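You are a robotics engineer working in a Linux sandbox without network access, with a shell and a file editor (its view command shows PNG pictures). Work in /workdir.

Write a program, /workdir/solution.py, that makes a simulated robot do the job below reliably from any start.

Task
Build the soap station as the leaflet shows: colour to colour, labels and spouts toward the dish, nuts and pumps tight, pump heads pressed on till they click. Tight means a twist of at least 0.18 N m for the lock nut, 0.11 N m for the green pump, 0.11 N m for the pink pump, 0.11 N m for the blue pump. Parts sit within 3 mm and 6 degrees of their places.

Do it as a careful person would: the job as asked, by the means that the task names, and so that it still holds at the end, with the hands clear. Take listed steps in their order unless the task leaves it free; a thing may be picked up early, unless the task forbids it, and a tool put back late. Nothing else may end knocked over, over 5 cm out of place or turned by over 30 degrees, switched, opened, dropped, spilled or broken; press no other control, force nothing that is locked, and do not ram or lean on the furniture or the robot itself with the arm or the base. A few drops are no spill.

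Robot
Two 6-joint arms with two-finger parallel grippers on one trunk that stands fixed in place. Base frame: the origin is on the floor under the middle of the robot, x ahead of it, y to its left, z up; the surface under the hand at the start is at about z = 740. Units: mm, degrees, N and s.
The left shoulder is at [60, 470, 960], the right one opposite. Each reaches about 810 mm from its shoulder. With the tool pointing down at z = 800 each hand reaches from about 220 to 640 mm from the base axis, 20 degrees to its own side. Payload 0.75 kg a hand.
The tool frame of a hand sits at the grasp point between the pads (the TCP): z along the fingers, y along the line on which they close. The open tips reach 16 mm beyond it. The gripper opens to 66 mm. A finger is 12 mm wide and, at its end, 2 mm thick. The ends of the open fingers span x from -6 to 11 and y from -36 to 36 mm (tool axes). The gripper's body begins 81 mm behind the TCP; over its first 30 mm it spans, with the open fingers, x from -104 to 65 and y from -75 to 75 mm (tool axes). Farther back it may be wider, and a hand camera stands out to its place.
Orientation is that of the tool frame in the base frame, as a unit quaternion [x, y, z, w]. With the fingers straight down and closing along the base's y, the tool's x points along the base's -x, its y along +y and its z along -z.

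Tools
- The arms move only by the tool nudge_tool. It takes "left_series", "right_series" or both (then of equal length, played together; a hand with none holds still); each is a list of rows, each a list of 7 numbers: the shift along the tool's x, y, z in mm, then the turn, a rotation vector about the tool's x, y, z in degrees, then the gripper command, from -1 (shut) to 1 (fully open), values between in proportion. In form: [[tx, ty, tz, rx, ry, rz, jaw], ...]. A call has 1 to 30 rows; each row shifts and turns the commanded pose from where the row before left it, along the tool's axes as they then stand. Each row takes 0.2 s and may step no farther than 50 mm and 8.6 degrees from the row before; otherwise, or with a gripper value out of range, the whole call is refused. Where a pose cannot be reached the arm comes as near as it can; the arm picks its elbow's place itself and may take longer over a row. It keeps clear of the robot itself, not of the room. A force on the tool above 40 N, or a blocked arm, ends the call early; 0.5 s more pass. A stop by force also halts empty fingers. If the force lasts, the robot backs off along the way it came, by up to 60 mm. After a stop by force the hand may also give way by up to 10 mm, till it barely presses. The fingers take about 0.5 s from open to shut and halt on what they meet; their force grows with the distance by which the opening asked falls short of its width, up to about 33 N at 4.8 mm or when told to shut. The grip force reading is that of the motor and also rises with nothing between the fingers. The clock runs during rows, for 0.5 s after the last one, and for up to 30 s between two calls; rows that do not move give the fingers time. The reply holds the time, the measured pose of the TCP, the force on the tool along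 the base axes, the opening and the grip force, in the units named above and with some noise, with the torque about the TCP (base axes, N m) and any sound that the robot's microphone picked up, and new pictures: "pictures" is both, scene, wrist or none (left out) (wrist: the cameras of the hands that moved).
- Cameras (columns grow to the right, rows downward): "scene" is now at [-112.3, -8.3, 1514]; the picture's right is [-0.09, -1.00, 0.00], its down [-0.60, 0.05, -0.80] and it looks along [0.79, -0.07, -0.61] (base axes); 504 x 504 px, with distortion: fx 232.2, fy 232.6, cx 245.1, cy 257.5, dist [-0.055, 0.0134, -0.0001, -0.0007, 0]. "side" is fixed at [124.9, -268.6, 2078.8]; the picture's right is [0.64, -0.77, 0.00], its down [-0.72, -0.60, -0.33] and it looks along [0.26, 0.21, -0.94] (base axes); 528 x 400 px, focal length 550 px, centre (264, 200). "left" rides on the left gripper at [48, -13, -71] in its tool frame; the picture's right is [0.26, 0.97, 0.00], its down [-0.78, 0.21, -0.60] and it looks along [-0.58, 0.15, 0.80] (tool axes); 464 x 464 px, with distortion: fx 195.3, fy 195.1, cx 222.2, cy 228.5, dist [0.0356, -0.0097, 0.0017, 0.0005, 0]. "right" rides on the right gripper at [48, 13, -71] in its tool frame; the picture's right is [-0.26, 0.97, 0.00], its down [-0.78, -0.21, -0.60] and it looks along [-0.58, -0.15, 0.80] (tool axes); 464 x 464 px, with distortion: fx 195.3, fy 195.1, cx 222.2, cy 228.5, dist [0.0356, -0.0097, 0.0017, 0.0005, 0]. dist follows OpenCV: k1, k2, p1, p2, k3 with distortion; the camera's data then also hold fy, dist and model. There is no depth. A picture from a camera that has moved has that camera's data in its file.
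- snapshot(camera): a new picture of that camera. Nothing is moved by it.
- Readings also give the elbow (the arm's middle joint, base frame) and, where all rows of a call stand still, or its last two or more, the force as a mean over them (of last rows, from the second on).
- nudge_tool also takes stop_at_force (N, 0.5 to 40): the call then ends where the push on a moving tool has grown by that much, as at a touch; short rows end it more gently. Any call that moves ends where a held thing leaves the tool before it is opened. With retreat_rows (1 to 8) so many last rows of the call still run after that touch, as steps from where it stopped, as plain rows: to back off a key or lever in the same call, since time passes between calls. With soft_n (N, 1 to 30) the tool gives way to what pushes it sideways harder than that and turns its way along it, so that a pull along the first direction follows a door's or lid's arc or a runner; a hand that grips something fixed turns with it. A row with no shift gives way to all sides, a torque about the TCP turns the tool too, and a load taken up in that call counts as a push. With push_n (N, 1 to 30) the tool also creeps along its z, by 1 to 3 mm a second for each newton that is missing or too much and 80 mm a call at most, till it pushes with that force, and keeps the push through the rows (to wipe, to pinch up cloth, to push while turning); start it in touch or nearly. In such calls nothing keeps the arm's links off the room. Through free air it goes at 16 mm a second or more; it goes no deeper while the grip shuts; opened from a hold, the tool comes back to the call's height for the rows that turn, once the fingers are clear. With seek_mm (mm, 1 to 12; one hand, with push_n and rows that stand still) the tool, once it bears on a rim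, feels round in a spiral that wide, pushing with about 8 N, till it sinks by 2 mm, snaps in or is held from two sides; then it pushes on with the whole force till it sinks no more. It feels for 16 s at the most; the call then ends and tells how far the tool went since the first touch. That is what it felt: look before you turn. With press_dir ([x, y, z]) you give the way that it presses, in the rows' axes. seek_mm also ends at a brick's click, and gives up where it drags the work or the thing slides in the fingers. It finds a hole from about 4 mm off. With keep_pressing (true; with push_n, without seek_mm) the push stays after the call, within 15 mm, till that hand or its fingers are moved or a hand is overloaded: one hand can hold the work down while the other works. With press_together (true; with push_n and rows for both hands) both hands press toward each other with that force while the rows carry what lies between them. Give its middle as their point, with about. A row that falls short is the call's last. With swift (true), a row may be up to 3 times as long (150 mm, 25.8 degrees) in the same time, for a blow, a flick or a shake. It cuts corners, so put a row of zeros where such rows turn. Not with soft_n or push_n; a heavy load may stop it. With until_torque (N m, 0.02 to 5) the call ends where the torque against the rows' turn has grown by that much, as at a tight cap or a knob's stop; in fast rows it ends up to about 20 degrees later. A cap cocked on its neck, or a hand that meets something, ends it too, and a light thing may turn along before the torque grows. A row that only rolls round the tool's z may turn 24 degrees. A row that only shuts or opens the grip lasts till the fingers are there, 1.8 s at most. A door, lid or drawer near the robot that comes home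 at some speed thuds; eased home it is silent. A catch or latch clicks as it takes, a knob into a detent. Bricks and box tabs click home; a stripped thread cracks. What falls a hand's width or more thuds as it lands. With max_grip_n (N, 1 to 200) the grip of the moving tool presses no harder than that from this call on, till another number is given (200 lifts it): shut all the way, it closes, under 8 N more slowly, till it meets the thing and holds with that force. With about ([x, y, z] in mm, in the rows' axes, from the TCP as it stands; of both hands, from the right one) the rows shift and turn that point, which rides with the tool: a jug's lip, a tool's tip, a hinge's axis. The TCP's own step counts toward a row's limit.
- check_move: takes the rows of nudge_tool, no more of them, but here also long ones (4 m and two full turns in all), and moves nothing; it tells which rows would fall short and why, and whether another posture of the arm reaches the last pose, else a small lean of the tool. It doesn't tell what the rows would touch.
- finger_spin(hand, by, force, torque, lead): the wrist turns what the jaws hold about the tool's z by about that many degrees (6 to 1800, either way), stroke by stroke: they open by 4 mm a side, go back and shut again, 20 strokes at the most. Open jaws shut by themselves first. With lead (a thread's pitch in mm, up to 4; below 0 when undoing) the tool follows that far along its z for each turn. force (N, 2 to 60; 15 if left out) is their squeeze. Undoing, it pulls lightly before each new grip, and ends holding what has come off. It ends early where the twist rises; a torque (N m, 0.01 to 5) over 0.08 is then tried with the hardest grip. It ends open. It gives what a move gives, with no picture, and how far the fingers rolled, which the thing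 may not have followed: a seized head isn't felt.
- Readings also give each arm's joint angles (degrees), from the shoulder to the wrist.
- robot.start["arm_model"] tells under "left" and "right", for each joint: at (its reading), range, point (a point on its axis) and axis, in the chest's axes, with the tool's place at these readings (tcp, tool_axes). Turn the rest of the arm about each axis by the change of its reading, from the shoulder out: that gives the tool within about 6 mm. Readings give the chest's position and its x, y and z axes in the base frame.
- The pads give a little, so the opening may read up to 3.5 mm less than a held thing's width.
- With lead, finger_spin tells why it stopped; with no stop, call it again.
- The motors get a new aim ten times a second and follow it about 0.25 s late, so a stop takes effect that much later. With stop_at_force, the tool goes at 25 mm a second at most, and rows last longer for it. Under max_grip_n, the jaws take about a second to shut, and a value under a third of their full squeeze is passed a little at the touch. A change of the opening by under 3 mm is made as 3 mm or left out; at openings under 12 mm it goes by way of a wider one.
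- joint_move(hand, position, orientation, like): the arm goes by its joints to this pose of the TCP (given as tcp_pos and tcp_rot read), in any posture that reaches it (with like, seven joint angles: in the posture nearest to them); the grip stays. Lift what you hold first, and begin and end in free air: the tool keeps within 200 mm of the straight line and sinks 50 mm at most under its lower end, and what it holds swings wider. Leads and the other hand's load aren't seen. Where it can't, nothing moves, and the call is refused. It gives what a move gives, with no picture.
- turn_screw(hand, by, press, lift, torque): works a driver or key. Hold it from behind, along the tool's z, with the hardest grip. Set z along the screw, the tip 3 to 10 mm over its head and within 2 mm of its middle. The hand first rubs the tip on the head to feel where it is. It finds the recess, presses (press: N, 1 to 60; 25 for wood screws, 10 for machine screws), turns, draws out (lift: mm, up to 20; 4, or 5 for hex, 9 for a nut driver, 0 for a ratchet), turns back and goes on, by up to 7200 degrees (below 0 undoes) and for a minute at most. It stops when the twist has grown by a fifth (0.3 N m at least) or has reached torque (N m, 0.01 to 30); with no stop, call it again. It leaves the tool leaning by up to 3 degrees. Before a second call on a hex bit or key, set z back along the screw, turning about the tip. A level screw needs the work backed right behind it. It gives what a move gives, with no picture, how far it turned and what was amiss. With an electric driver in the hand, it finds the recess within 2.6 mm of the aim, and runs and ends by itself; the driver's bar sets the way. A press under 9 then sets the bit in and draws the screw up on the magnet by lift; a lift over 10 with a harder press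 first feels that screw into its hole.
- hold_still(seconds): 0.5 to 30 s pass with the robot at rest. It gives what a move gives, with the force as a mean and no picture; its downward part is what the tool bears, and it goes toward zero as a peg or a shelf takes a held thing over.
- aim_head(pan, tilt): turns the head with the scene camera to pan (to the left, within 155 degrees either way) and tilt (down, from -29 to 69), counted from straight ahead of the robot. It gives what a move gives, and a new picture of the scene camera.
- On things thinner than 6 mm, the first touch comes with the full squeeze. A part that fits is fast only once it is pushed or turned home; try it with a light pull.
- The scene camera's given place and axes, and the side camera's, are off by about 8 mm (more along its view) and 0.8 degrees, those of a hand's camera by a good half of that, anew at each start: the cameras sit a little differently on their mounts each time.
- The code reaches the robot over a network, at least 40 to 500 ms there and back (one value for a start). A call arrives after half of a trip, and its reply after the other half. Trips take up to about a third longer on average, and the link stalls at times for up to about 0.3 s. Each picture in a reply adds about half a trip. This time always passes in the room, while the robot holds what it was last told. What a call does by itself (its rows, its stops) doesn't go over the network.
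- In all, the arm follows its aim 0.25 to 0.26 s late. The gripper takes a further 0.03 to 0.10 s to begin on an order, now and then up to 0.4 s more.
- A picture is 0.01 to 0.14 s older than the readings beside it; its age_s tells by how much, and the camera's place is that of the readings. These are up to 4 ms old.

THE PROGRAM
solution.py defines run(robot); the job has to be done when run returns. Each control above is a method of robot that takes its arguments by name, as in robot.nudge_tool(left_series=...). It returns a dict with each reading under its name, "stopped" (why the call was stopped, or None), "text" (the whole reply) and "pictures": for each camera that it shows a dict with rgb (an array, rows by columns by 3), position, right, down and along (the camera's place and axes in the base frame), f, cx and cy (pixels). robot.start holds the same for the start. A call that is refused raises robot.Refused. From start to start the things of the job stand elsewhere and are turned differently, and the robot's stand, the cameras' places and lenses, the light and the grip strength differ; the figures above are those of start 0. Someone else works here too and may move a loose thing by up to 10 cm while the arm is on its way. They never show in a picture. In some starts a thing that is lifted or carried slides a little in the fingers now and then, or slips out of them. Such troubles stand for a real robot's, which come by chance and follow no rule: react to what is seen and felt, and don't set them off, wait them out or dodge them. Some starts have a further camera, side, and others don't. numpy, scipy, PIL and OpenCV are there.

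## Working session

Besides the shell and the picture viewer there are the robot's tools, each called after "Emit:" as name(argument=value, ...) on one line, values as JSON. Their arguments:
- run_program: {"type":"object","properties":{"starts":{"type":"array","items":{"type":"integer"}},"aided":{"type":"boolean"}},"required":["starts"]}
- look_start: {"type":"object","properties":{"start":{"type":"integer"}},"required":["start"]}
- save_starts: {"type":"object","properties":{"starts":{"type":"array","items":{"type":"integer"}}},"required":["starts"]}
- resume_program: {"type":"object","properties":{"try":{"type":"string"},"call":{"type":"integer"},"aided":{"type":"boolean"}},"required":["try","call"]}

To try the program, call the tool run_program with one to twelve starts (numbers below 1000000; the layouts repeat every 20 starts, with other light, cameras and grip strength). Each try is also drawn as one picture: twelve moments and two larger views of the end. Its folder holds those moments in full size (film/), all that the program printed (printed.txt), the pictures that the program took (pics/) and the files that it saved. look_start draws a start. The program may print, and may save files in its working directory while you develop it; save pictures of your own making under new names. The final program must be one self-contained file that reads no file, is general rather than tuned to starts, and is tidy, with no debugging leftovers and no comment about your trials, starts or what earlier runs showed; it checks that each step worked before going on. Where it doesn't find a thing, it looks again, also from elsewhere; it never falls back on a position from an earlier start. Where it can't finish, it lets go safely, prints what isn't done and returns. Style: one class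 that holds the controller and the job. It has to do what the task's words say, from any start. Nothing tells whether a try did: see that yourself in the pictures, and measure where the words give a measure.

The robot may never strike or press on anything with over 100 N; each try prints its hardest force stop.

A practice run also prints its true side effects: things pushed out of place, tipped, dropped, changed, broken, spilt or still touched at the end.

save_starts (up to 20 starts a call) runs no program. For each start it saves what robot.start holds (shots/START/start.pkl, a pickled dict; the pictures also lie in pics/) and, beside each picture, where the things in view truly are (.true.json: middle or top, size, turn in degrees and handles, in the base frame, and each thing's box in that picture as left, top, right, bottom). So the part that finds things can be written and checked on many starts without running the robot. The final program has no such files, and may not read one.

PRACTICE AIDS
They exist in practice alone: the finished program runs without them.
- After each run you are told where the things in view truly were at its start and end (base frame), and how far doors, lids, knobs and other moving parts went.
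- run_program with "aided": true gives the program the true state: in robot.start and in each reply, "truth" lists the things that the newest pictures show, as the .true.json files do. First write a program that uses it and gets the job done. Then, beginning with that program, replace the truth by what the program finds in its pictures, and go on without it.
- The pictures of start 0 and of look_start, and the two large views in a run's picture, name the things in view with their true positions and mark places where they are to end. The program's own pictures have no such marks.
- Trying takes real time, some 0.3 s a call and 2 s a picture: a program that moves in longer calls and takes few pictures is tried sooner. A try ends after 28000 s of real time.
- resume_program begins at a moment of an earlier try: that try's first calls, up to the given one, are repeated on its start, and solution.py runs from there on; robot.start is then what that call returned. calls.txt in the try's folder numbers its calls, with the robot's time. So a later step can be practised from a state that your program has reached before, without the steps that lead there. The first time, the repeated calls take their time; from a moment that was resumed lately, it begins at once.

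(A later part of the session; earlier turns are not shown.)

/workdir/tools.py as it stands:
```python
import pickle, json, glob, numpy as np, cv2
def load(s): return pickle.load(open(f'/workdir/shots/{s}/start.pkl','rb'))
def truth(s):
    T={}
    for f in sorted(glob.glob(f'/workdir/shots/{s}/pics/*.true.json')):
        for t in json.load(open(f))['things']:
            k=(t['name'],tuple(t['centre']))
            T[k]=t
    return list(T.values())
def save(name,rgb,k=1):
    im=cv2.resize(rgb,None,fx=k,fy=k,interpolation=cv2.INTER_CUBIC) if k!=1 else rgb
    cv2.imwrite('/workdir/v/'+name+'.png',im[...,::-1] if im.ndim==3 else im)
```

View /workdir/v/a.png

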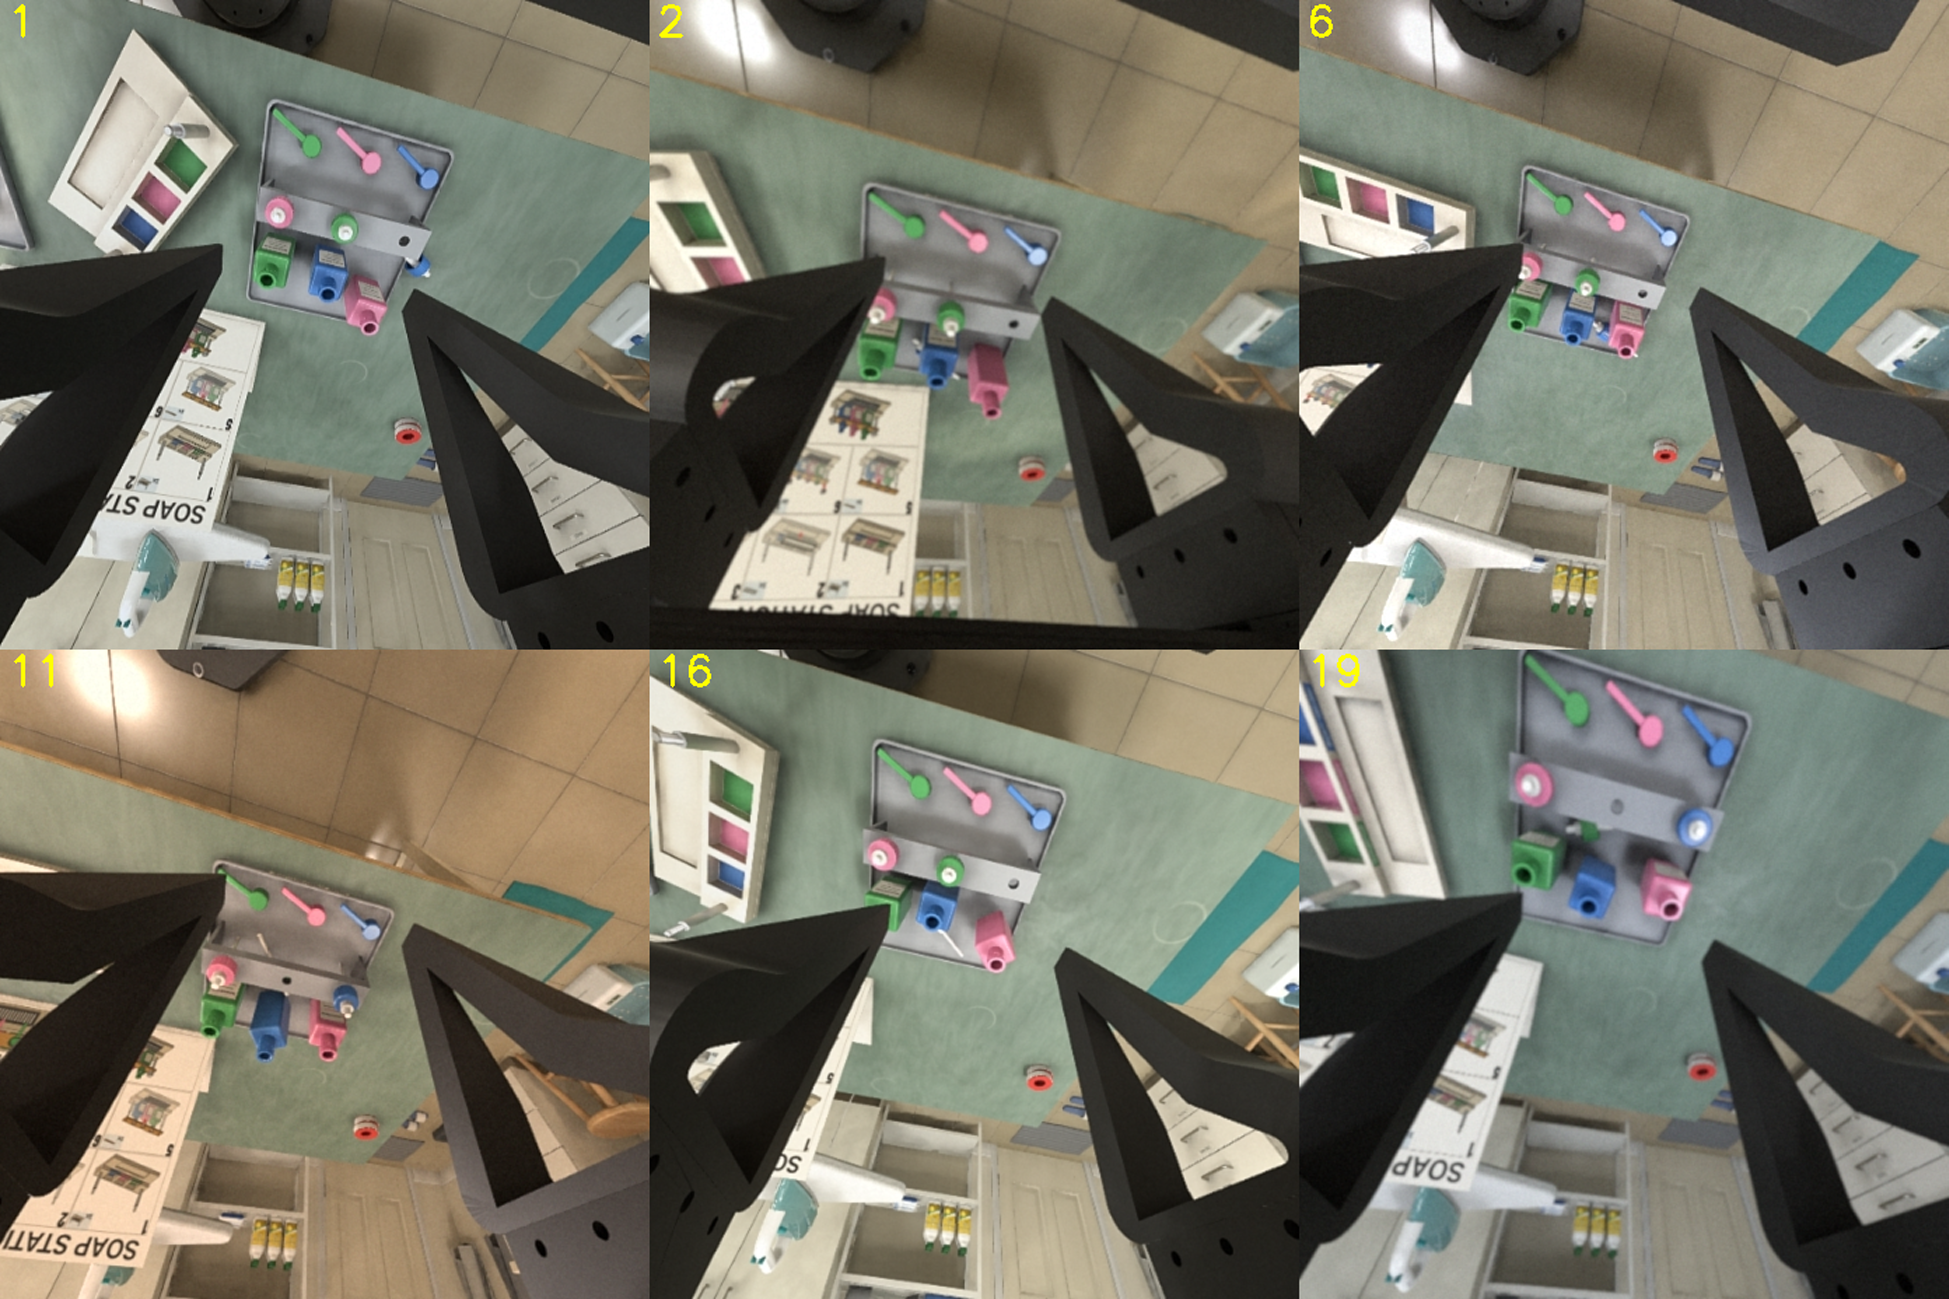

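```bash
cd /workdir; cat >> tools.py <<'E'
def rays(p,uv):
    uv=np.asarray(uv,float).reshape(-1,1,2)
    K=np.array([[p['f'],0,p['cx']],[0,p.get('fy',p['f']),p['cy']],[0,0,1]])
    n=cv2.undistortPoints(uv,K,np.asarray(p.get('dist',np.zeros(5)),float)).reshape(-1,2)
    return n[:,:1]*p['right']+n[:,1:]*p['down']+p['along']
def onz(p,uv,z):
    r=rays(p,uv); return p['position']+r*((z-p['position'][2])/r[:,2:])
E
python3 -c "
from tools import *
p=load(0)['pictures']['side']
print(onz(p,[(250,74),(370,164),(412,115)],740))
for z in (900,950,1000,1050): print(onz(p,[(431,72)],z))
"
cat > solution.py <<'E'
import numpy as np, pickle
from scipy.spatial.transform import Rotation as Ro
def pose(yaw,tilt=0):
    # tool down, camera looking toward yaw; tilt swings the fingers forward
    return Ro.from_euler('z',yaw,degrees=True)*Ro.from_euler('y',180-tilt,degrees=True)
def run(robot):
    log=[]
    def go(h,p,R):
        try:
            r=robot.joint_move(hand=h,position=list(map(float,p)),orientation=R.as_quat().tolist())
        except robot.Refused as e:
            print('refused',e); return
        print('goal',p,R.as_quat().round(3),'got',r[h+'_tcp_pos'],r[h+'_tcp_rot'],r[h+'_force'],r['time_s'])
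        s=robot.snapshot(camera=h); log.append(s)
        return r
    r=robot.nudge_tool(right_series=[[0,0,0,0,0,0,-1]]*3,left_series=[[0,0,0,0,0,0,1]]*3,pictures='wrist'); print(r['text']); log.append(r)
    r=robot.nudge_tool(right_series=[[0,0,0,0,0,0,1]]*3); print(r['text'])
    go('right',[400,-300,1050],pose(0))
    for p,t in (([600,250,1000],35),([680,270,980],35),([680,170,980],35),([680,70,980],35),([660,270,900],35),([660,170,900],35),([660,70,900],35),([640,70,960],35)):
        go('left',p,pose(0,t))
    pickle.dump(log,open('log.pkl','wb'))
E
```

```text
[[ 754.81954486  306.86456013  740.        ]
 [ 747.92368154 -115.26172051  740.        ]
 [ 939.45074335 -117.65211445  740.        ]]
[[ 971.33727996 -103.5839814   900.        ]]
[[ 935.43478251 -110.58330353  950.        ]]
[[ 899.53228506 -117.58262566 1000.        ]]
[[ 863.6297876 -124.5819478 1050.       ]]
```

Emit:
run_program(starts=[0])

```text
start 0: the program ran to its end; ended at 11 s after 16 calls; force stops 0; side effects: none; picture: runs/003_start0/film.png
truly, at the start (base frame, mm): soap station stand middle [522.0, 2.0, 800.0], turned 177.0 degrees; drip dish middle [488.0, -204.0, 752.0], turned -4.0 degrees; drip grid middle [484.0, -279.0, 754.0], turned -4.0 degrees; lock bar middle [529.0, -354.0, 760.0], turned -4.0 degrees; green pump bottle middle [562.0, 201.0, 800.0], turned -90.0 degrees; pink pump bottle middle [562.0, 349.0, 800.0], turned -90.0 degrees; blue pump bottle middle [562.0, 275.0, 800.0], turned -90.0 degrees; lock nut middle [608.0, -217.0, 753.0], turned -94.0 degrees; lock nut middle [603.0, -284.0, 753.0], turned -94.0 degrees; green pump middle [490.0, 275.0, 802.0], turned -90.0 degrees; green pump head middle [417.0, 200.0, 753.0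], turned -25.0 degrees; pink pump middle [490.0, 201.0, 802.0], turned -90.0 degrees; pink pump head middle [417.0, 274.0, 753.0], turned -25.0 degrees; blue pump middle [490.0, 349.0, 802.0], turned -90.0 degrees; blue pump head middle [417.0, 348.0, 753.0], turned -25.0 degrees; pump bottle tray middle [526.0, 275.0, 779.0], turned -90.0 degrees
truly, at the end (base frame, mm): soap station stand middle [522.0, 2.0, 800.0], turned 177.0 degrees; drip dish middle [488.0, -204.0, 752.0], turned -4.0 degrees; drip grid middle [484.0, -279.0, 754.0], turned -4.0 degrees; lock bar middle [529.0, -354.0, 760.0], turned -4.0 degrees; green pump bottle middle [562.0, 201.0, 800.0], turned -90.0 degrees; pink pump bottle middle [562.0, 349.0, 800.0], turned -90.0 degrees; blue pump bottle middle [562.0, 275.0, 800.0], turned -90.0 degrees; lock nut middle [608.0, -217.0, 753.0], turned -94.0 degrees; lock nut middle [603.0, -284.0, 753.0], turned -94.0 degrees; green pump middle [490.0, 275.0, 802.0], turned -90.0 degrees; green pump head middle [417.0, 200.0, 753.0], turned -25.0 degrees; pink pump middle [490.0, 201.0, 802.0], turned -90.0 degrees; pink pump head middle [417.0, 274.0, 753.0], turned -25.0 degrees; blue pump middle [490.0, 349.0, 802.0], turned -90.0 degrees; blue pump head middle [417.0, 348.0, 753.0], turned -25.0 degrees; soap station leaflet middle [834.0, 95.0, 873.0], turned -91.0 degrees
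001, 1.0, 0.005, -0.008]
left_force: [-1.3, 1.6, -0.2]
left_mean force: [-2.04, 1.04, -1.03]
left_ft_torque: [0.0, -0.09, 0.04]
left_grip_width: 66.0
left_grip_force: 0.0
left_joint angles: [29.8, 3.3, 0.0, 96.0, 0.0, 81.8, 29.7]
left_elbow: [126.0, 431.9, 1256.1]
right_tcp_pos: [338.4, -100.0, 1039.5]
right_tcp_rot: [-0.003, 1.0, -0.009, -0.006]
right_force: [3.1, 4.0, 2.5]
right_mean force: [1.53, 1.83, 1.39]
right_ft_torque: [-0.13, 0.04, 0.0]
right_grip_width: 0.0
right_grip_force: 26.3
right_joint angles: [53.0, 22.1, 0.0, 63.4, 0.0, 95.8, 52.7]
right_elbow: [160.8, -335.9, 1216.1]
left joints allow a turn about the tool's z of: [200.0, -140.0]
right joints allow a turn about the tool's z of: [120.0, -220.0]
chest position: [0.1, 0.1, 960.0]
chest axes: [[1.0, 0.0, 0.0], [0.0, 1.0, 0.0], [0.0, 0.0, 1.0]]
head pan, tilt: [-5.0, 37.3]
time_s: 3.3
left_tcp_pos: [380.1, 286.7, 1008.0]
left_tcp_rot: [0.001, 1.0, 0.004, -0.008]
left_force: [-2.3, 0.2, -0.2]
left_mean force: [-2.15, 1.0, -1.23]
left_ft_torque: [0.01, -0.15, 0.02]
left_grip_width: 66.0
left_grip_force: 0.2
left_joint angles: [29.8, 3.3, 0.0, 96.0, 0.0, 81.8, 29.7]
left_elbow: [126.0, 431.9, 1256.1]
right_tcp_pos: [338.0, -100.5, 1039.5]
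right_tcp_rot: [-0.003, 1.0, -0.009, -0.007]
right_force: [-1.8, -2.0, -1.8]
right_mean force: [-0.45, -0.2, -0.12]
right_ft_torque: [0.17, -0.02, 0.02]
right_grip_width: 66.0
right_grip_force: 0.1
right_joint angles: [53.0, 22.1, 0.0, 63.4, 0.0, 95.9, 52.7]
right_elbow: [160.8, -335.9, 1216.1]
right joints allow a turn about the tool's z of: [120.0, -220.0]
chest position: [0.1, 0.1, 960.0]
chest axes: [[1.0, 0.0, 0.0], [0.0, 1.0, 0.0], [0.0, 0.0, 1.0]]
head pan, tilt: [-5.0, 37.3]
goal [400, -300, 1050] [0. 1. 0. 0.] got [401.5, -298.2, 1040.7] [0.0, 1.0, -0.007, -0.012] [9.7, 4.4, 2.3] 4.6
goal [600, 250, 1000] [0.    0.954 0.    0.301] got [594.0, 250.2, 986.5] [0.005, 0.958, 0.007, 0.286] [-11.3, 5.6, -2.5] 6.2
goal [680, 270, 980] [0.    0.954 0.    0.301] got [675.7, 270.6, 965.3] [0.002, 0.958, 0.006, 0.288] [-19.2, 6.8, -2.2] 7.6
refused it found no way there; nothing moved
refused it found no way there; nothing moved
goal [660, 270, 900] [0.    0.954 0.    0.301] got [657.4, 274.4, 877.8] [0.0, 0.96, 0.009, 0.281] [14.6, -5.4, -2.0] 9.2
goal [660, 170, 900] [0.    0.954 0.    0.301] got [654.6, 170.3, 885.1] [0.005, 0.958, 0.006, 0.287] [-17.4, 11.5, -0.1] 10.6
refused it found no way there; nothing moved
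refused it found no way there; nothing moved
```

```bash
cd /workdir; ls -R runs/003_start0; cat runs/003_start0/calls.txt | cut -c1-200; python3 -c "
from tools import *
import glob
fs=sorted(glob.glob('runs/003_start0/pics/*left.png'))[-5:]
l=[cv2.imread(f)[::-1,::-1,::-1] for f in fs]; l.append(l[0]*0)
save('a',np.vstack([np.hstack(l[:3]),np.hstack(l[3:])]),1.4)
"
```

```text
runs/003_start0:
calls.txt
film
film.png
log.pkl
pics
printed.txt
solution.py

runs/003_start0/film:
00_0s.png
01_0s.png
02_0s.png
03_6s.png
04_6s.png
05_6s.png
06_6s.png
07_6s.png
08_6s.png
09_11s.png
10_11s.png
11_11s.png

runs/003_start0/pics:
000_left.json
000_left.png
000_right.json
000_right.png
000_scene.json
000_scene.png
000_side.json
000_side.png
001_left.json
001_left.png
001_right.json
001_right.png
004_right.json
004_right.png
007_left.json
007_left.png
009_left.json
009_left.png
013_left.json
013_left.png
015_left.json
015_left.png
1 1.6 s nudge_tool
2 3.3 s nudge_tool
3 4.6 s joint_move
4 4.8 s snapshot
5 6.2 s joint_move
6 6.3 s snapshot
7 7.6 s joint_move
8 7.7 s snapshot
9 9.2 s joint_move
10 9.2 s snapshot
11 10.6 s joint_move
12 10.7 s snapshot
```

View /workdir/v/a.png

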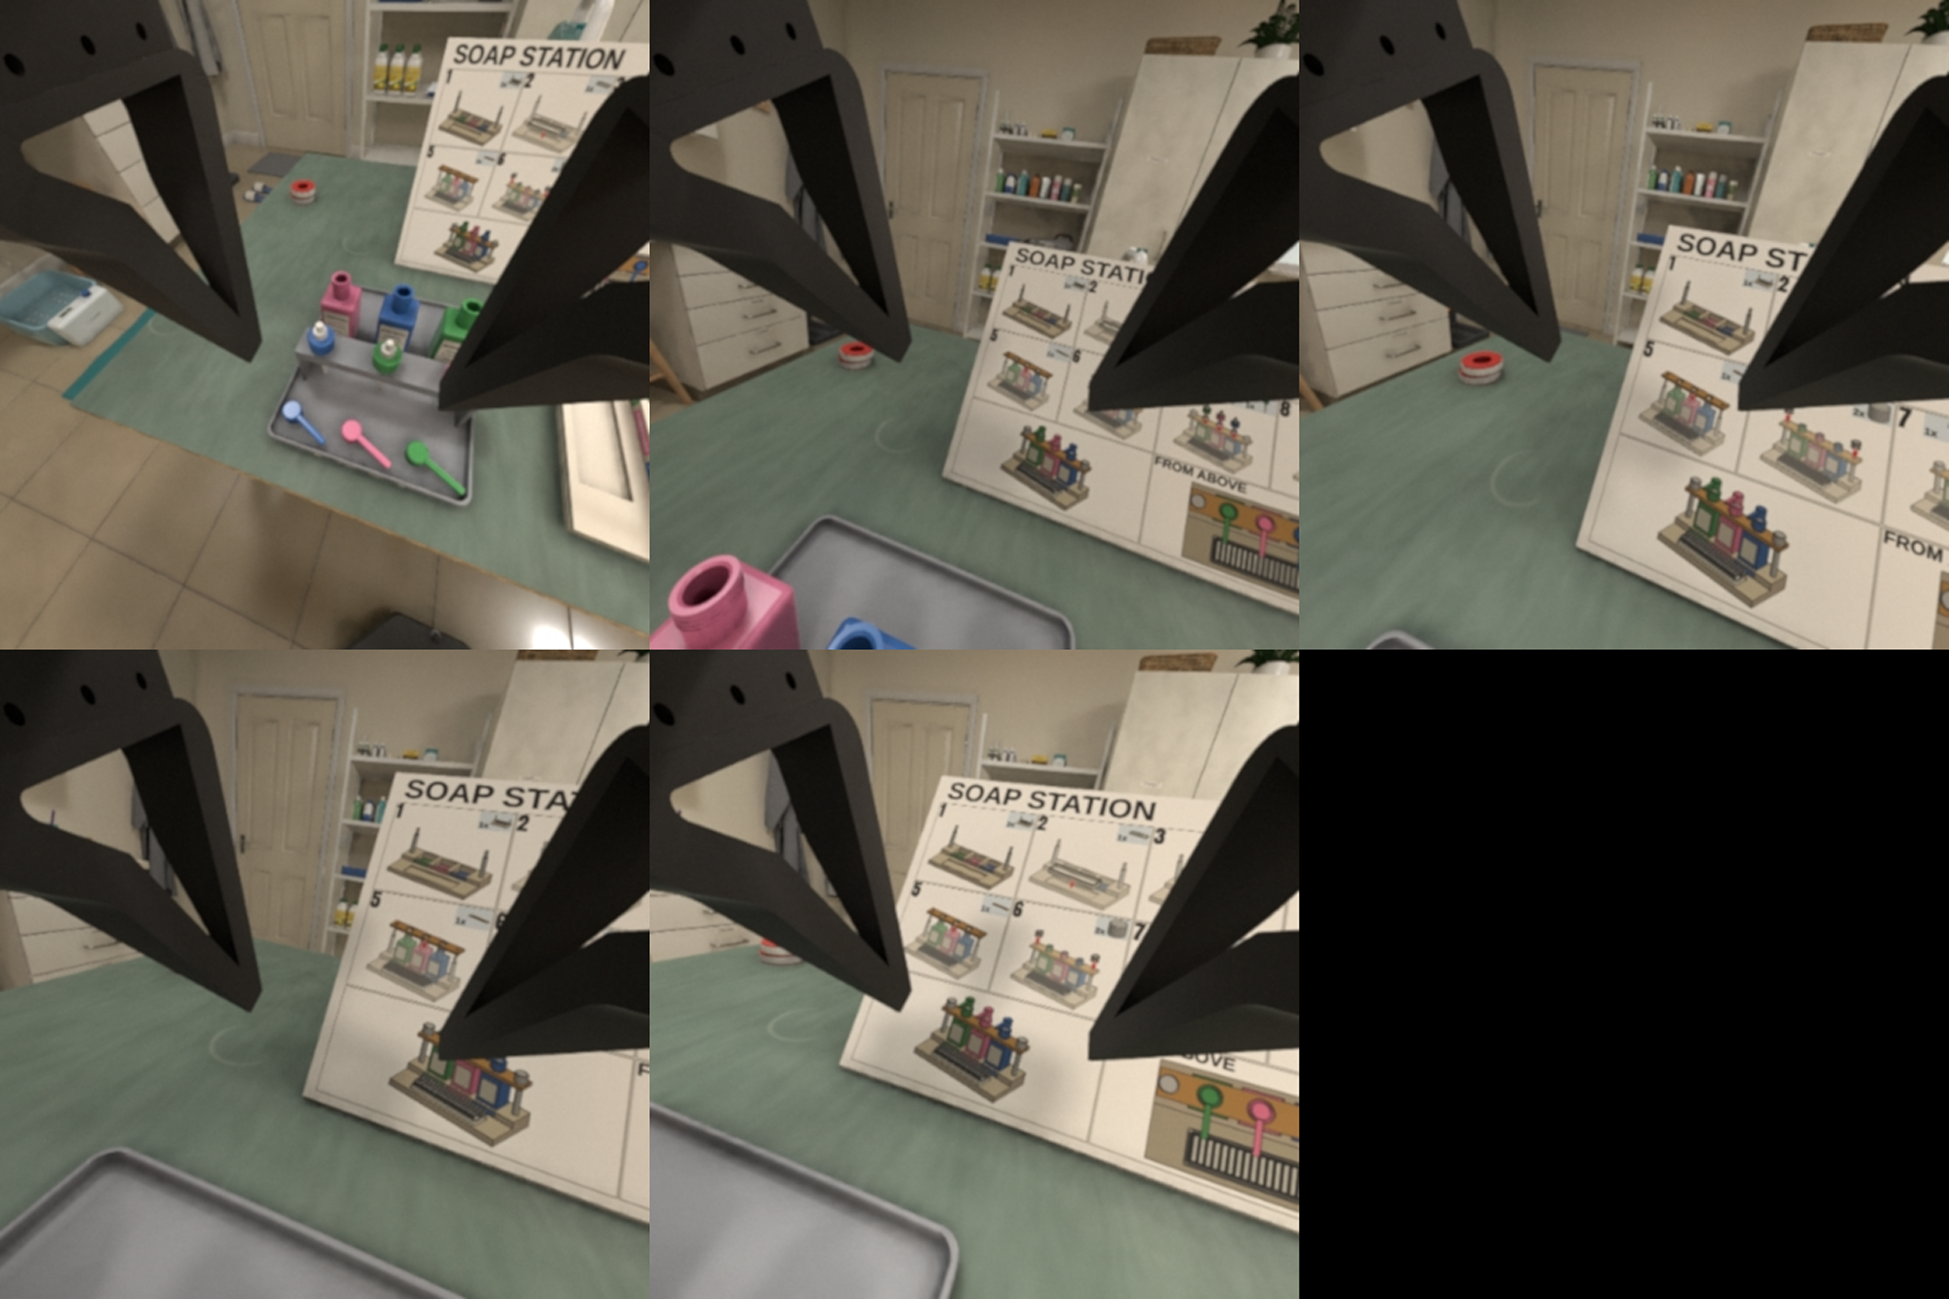

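View /workdir/runs/003_start0/film.png

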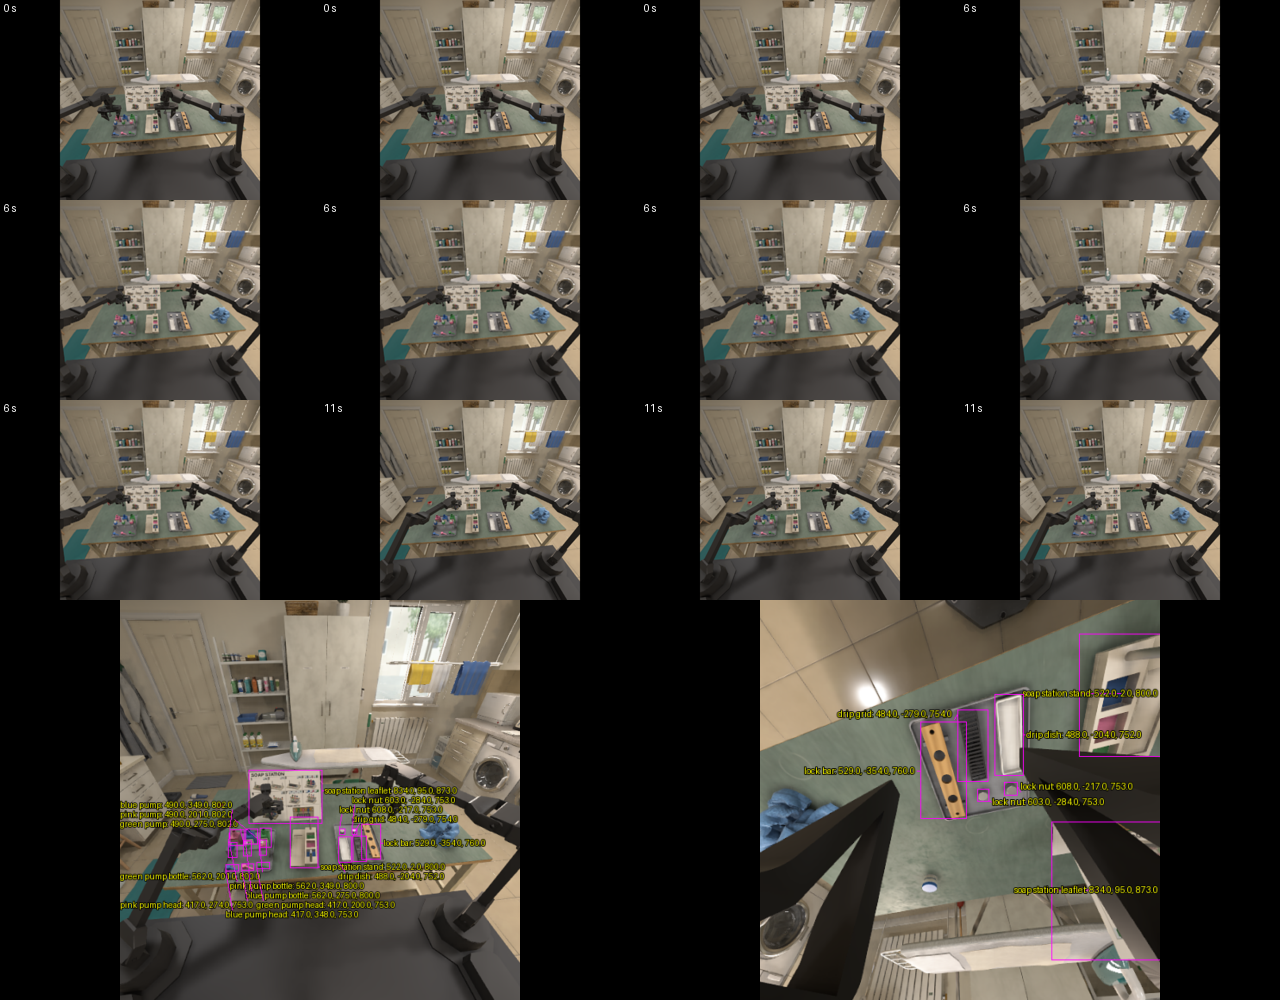

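```bash
cd /workdir; python3 -c "
import cv2
print(cv2.imread('runs/003_start0/film/11_11s.png').shape, cv2.imread('runs/003_start0/film.png').shape)"; which gcc g++ cc; python3 -c "import numba" ; python3 -c "import matplotlib"; python3 -V; python3 -c "import torch"; python3 -c "import sklearn"
```

```text
(400, 640, 3) (1000, 1280, 3)
Python 3.13.15which: no gcc in (/usr/local/sbin:/usr/local/bin:/usr/sbin:/usr/bin:/sbin:/bin)
which: no g++ in (/usr/local/sbin:/usr/local/bin:/usr/sbin:/usr/bin:/sbin:/bin)
which: no cc in (/usr/local/sbin:/usr/local/bin:/usr/sbin:/usr/bin:/sbin:/bin)
Traceback (most recent call last):
  File "<string>", line 1, in <module>
    import numba
ModuleNotFoundError: No module named 'numba'
Traceback (most recent call last):
  File "<string>", line 1, in <module>
    import matplotlib
ModuleNotFoundError: No module named 'matplotlib'
Traceback (most recent call last):
  File "<string>", line 1, in <module>
    import torch
ModuleNotFoundError: No module named 'torch'
Traceback (most recent call last):
  File "<string>", line 1, in <module>
    import sklearn
ModuleNotFoundError: No module named 'sklearn'
```

```bash
cd /workdir; cat > solution.py <<'E'
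import numpy as np, pickle
from scipy.spatial.transform import Rotation as Ro
np.set_printoptions(precision=2,suppress=True,linewidth=200)
def pose(yaw,tilt=0):
    return Ro.from_euler('z',yaw,degrees=True)*Ro.from_euler('y',180-tilt,degrees=True)
def run(robot):
    log=[robot.start]
    def go(h,p,R,snap=True):
        try:
            r=robot.joint_move(hand=h,position=list(map(float,p)),orientation=R.as_quat().tolist())
        except robot.Refused as e:
            print('refused',p,e); return
        print('goal',p,'err',np.array(r[h+'_tcp_pos'])-p,(Ro.from_quat(r[h+'_tcp_rot'])*R.inv()).as_rotvec(degrees=True),r[h+'_force'],r['time_s'])
        if snap:
            robot.hold_still(seconds=0.5)
            s=robot.snapshot(camera=h); log.append(s)
        return r
    go('left',[350,450,1020],pose(0))
    go('right',[400,-100,1000],pose(0))
    for p,y,t in (([380,-100,820],0,0),([430,-175,810],0,0),([430,-175,800],0,-20),([440,-250,810],0,0),([500,-130,800],0,0),([500,-130,790],0,20),([500,-250,810],0,0),
                  ([426,-140,800],90,0),([426,-210,790],90,0),([426,-220,790],90,25),([426,-290,790],90,25),([426,-290,900],90,0),([426,-100,920],90,0),([470,-30,900],90,0),([470,40,900],90,0),
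                  ([400,0,900],0,0),([400,78,850],0,0),([380,78,790],0,20),([400,78,950],0,0),([470,78,900],0,0),([400,-200,1000],0,0)):
        go('right',p,pose(y,t))
    for p,y,t in (([350,375,920],0,0),([330,375,830],0,0),([340,330,800],0,0),([340,330,800],0,20),([370,330,880],0,20),([420,340,890],0,0),([470,340,890],0,0),([490,340,890],0,-25),([470,340,960],0,0),([470,250,960],-90,0),([470,200,900],-90,0),([470,200,1000],0,0),
                  ([640,250,940],0,20),([640,150,940],0,20),([600,250,1000],0,20),([400,375,1000],0,0)):
        go('left',p,pose(y,t))
    # small steps
    go('left',[400,375,950],pose(0),False)
    def n(rows,**k):
        r=robot.nudge_tool(left_series=[list(map(float,x))+[1] for x in rows],**k)
        print(np.sum(rows,0),len(rows),np.array(r['left_tcp_pos']),(Ro.from_quat(r['left_tcp_rot'])*pose(0).inv()).as_rotvec(degrees=True),r['left_force'],r['left_joint angles'],r['time_s'])
    n([[0]*6]); n([[0]*6]*5)
    for ax in range(3):
        for s in (2,2,2,2,2,2,-2,-2,-2,-2,-2,-2,-2,-2):
            v=[0]*6; v[ax]=s; n([v])
    pickle.dump(log,open('log.pkl','wb'))
E
```

```text
(no output)
```

Emit:
run_program(starts=[12], aided=true)

```text
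start 12: the program ran to its end; ended at 173 s after 150 calls; force stops 0; side effects: none; picture: runs/004_start12/film.png
truly, at the start (base frame, mm): soap station stand middle [470.0, 78.0, 800.0], turned -92.0 degrees; drip dish middle [426.0, -100.0, 752.0], turned 0.0 degrees; drip grid middle [426.0, -175.0, 754.0], turned 0.0 degrees; lock bar middle [476.0, -247.0, 760.0], turned 0.0 degrees; green pump bottle middle [512.0, 301.0, 800.0], turned -90.0 degrees; pink pump bottle middle [512.0, 449.0, 800.0], turned -90.0 degrees; blue pump bottle middle [512.0, 375.0, 800.0], turned -90.0 degrees; lock nut middle [546.0, -105.0, 753.0], turned -90.0 degrees; lock nut middle [546.0, -173.0, 753.0], turned -90.0 degrees; green pump middle [440.0, 375.0, 802.0], turned -90.0 degrees; green pump head middle [367.0, 300.0, 753.0], turned -25.0 degrees; pink pump middle [440.0, 301.0, 802.0], turned -90.0 degrees; pink pump head middle [367.0, 374.0, 753.0], turned -25.0 degrees; blue pump middle [440.0, 449.0, 802.0], turned -90.0 degrees; blue pump head middle [367.0, 448.0, 753.0], turned -25.0 degrees; pump bottle tray middle [476.0, 375.0, 779.0], turned -90.0 degrees
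truly, at the end (base frame, mm): soap station stand middle [470.0, 78.0, 800.0], turned -92.0 degrees; drip dish middle [409.0, -204.0, 752.0], turned 14.0 degrees; drip grid middle [435.0, -314.0, 754.0], turned 2.0 degrees; lock bar middle [497.0, -350.0, 760.0], turned 8.0 degrees; green pump bottle middle [512.0, 301.0, 800.0], turned -90.0 degrees; pink pump bottle middle [512.0, 449.0, 800.0], turned -90.0 degrees; blue pump bottle middle [512.0, 375.0, 800.0], turned -90.0 degrees; lock nut middle [527.0, -180.0, 753.0], turned -75.0 degrees; lock nut middle [544.0, -246.0, 753.0], turned -75.0 degrees; green pump middle [440.0, 375.0, 802.0], turned -90.0 degrees; green pump head middle [367.0, 300.0, 753.0], turned -25.0 degrees; pink pump middle [440.0, 301.0, 802.0], turned -90.0 degrees; pink pump head middle [367.0, 374.0, 753.0], turned -25.0 degrees; blue pump middle [440.0, 449.0, 802.0], turned -90.0 degrees; blue pump head middle [367.0, 448.0, 753.0], turned -25.0 degrees; pump bottle tray middle [476.0, 375.0, 779.0], turned -90.0 degrees
0] 1 [400.9 383.6 943.6] [ 0.46  0.92 -0.11] [-1.1, 1.4, 0.1] [14.4, 3.4, 0.0, 108.7, -0.3, 69.0, 14.3] 151.5
[ 0 -2  0  0  0  0] 1 [400.6 382.1 943.7] [ 0.46  0.92 -0.11] [-5.1, 1.8, -1.2] [14.6, 3.4, 0.0, 108.6, -0.2, 69.0, 14.6] 152.6
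[ 0 -2  0  0  0  0] 1 [400.3 380.7 943.9] [ 0.46  0.92 -0.11] [-6.2, 2.8, -0.5] [14.9, 3.4, 0.0, 108.6, -0.2, 69.0, 14.8] 153.7
[ 0 -2  0  0  0  0] 1 [400.  378.4 943.6] [ 0.46  0.92 -0.11] [-7.6, 3.3, -1.5] [15.2, 3.4, 0.0, 108.6, -0.2, 69.0, 15.2] 154.8
[ 0 -2  0  0  0  0] 1 [399.5 376.  943.8] [ 0.46  0.92 -0.11] [-7.3, 2.4, -1.1] [15.6, 3.5, 0.0, 108.5, -0.2, 69.0, 15.5] 155.9
[ 0 -2  0  0  0  0] 1 [399.3 374.9 943. ] [ 0.46  1.03 -0.11] [-8.3, 2.9, -1.2] [15.8, 3.6, 0.0, 108.5, -0.2, 69.0, 15.7] 157.0
[0 0 2 0 0 0] 1 [400.  374.2 943. ] [ 0.46  0.8  -0.11] [-4.3, 3.1, 0.6] [15.9, 3.6, 0.0, 108.5, -0.2, 68.9, 15.8] 158.1
[0 0 2 0 0 0] 1 [400.7 373.7 941.2] [ 0.46  0.8  -0.11] [-3.9, 1.3, 1.1] [15.9, 3.9, 0.0, 108.5, -0.2, 68.5, 15.8] 159.2
[0 0 2 0 0 0] 1 [402.1 373.2 940.4] [ 0.46  0.46 -0.11] [-3.1, 1.3, 0.9] [15.9, 4.1, 0.0, 108.4, -0.2, 68.1, 15.8] 160.4
[0 0 2 0 0 0] 1 [403.1 372.7 939.3] [ 0.34  0.46 -0.11] [-0.1, -0.7, 3.0] [15.9, 4.3, 0.0, 108.4, -0.1, 67.9, 15.8] 161.5
[0 0 2 0 0 0] 1 [403.6 372.5 938.4] [ 0.23  0.46 -0.11] [1.5, -0.4, 4.0] [15.9, 4.4, 0.0, 108.5, -0.1, 67.6, 15.8] 162.6
[0 0 2 0 0 0] 1 [403.3 372.2 936.5] [ 0.23  0.46 -0.11] [1.4, -0.4, 3.0] [15.9, 4.5, 0.0, 108.7, -0.1, 67.2, 15.8] 163.7
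[ 0  0 -2  0  0  0] 1 [402.5 372.6 936.3] [ 0.34  0.57 -0.11] [0.7, 1.1, 2.4] [15.9, 4.5, 0.0, 108.8, -0.1, 67.4, 15.8] 164.8
[ 0  0 -2  0  0  0] 1 [401.7 372.8 936.1] [ 0.46  0.92 -0.11] [-1.0, 0.9, -0.6] [15.9, 4.5, 0.0, 108.8, -0.1, 67.7, 15.8] 165.9
[ 0  0 -2  0  0  0] 1 [400.1 373.1 936.4] [ 0.46  1.26 -0.11] [-5.8, 1.9, -1.7] [15.9, 4.5, 0.0, 108.8, -0.1, 68.1, 15.8] 167.0
[ 0  0 -2  0  0  0] 1 [399.3 373.3 936.7] [ 0.46  1.6  -0.11] [-4.9, 1.8, -3.8] [15.9, 4.5, 0.0, 108.7, -0.1, 68.5, 15.8] 168.1
[ 0  0 -2  0  0  0] 1 [399.4 373.3 937.7] [ 0.57  1.72 -0.11] [-5.0, 2.3, -4.0] [15.9, 4.5, 0.0, 108.5, -0.1, 68.8, 15.8] 169.2
[ 0  0 -2  0  0  0] 1 [399.  373.4 938.7] [ 0.57  1.95 -0.11] [-3.5, 1.8, -4.9] [15.9, 4.5, 0.0, 108.3, -0.1, 69.2, 15.8] 170.3
[ 0  0 -2  0  0  0] 1 [398.4 373.2 939.4] [ 0.69  1.95 -0.11] [-1.7, 0.0, -4.7] [16.0, 4.5, 0.0, 108.2, -0.1, 69.5, 15.8] 171.4
[ 0  0 -2  0  0  0] 1 [398.1 373.6 941.2] [ 0.69  2.06 -0.11] [-1.5, -0.2, -6.5] [16.0, 4.3, 0.0, 108.0, -0.1, 70.0, 15.8] 172.5
```

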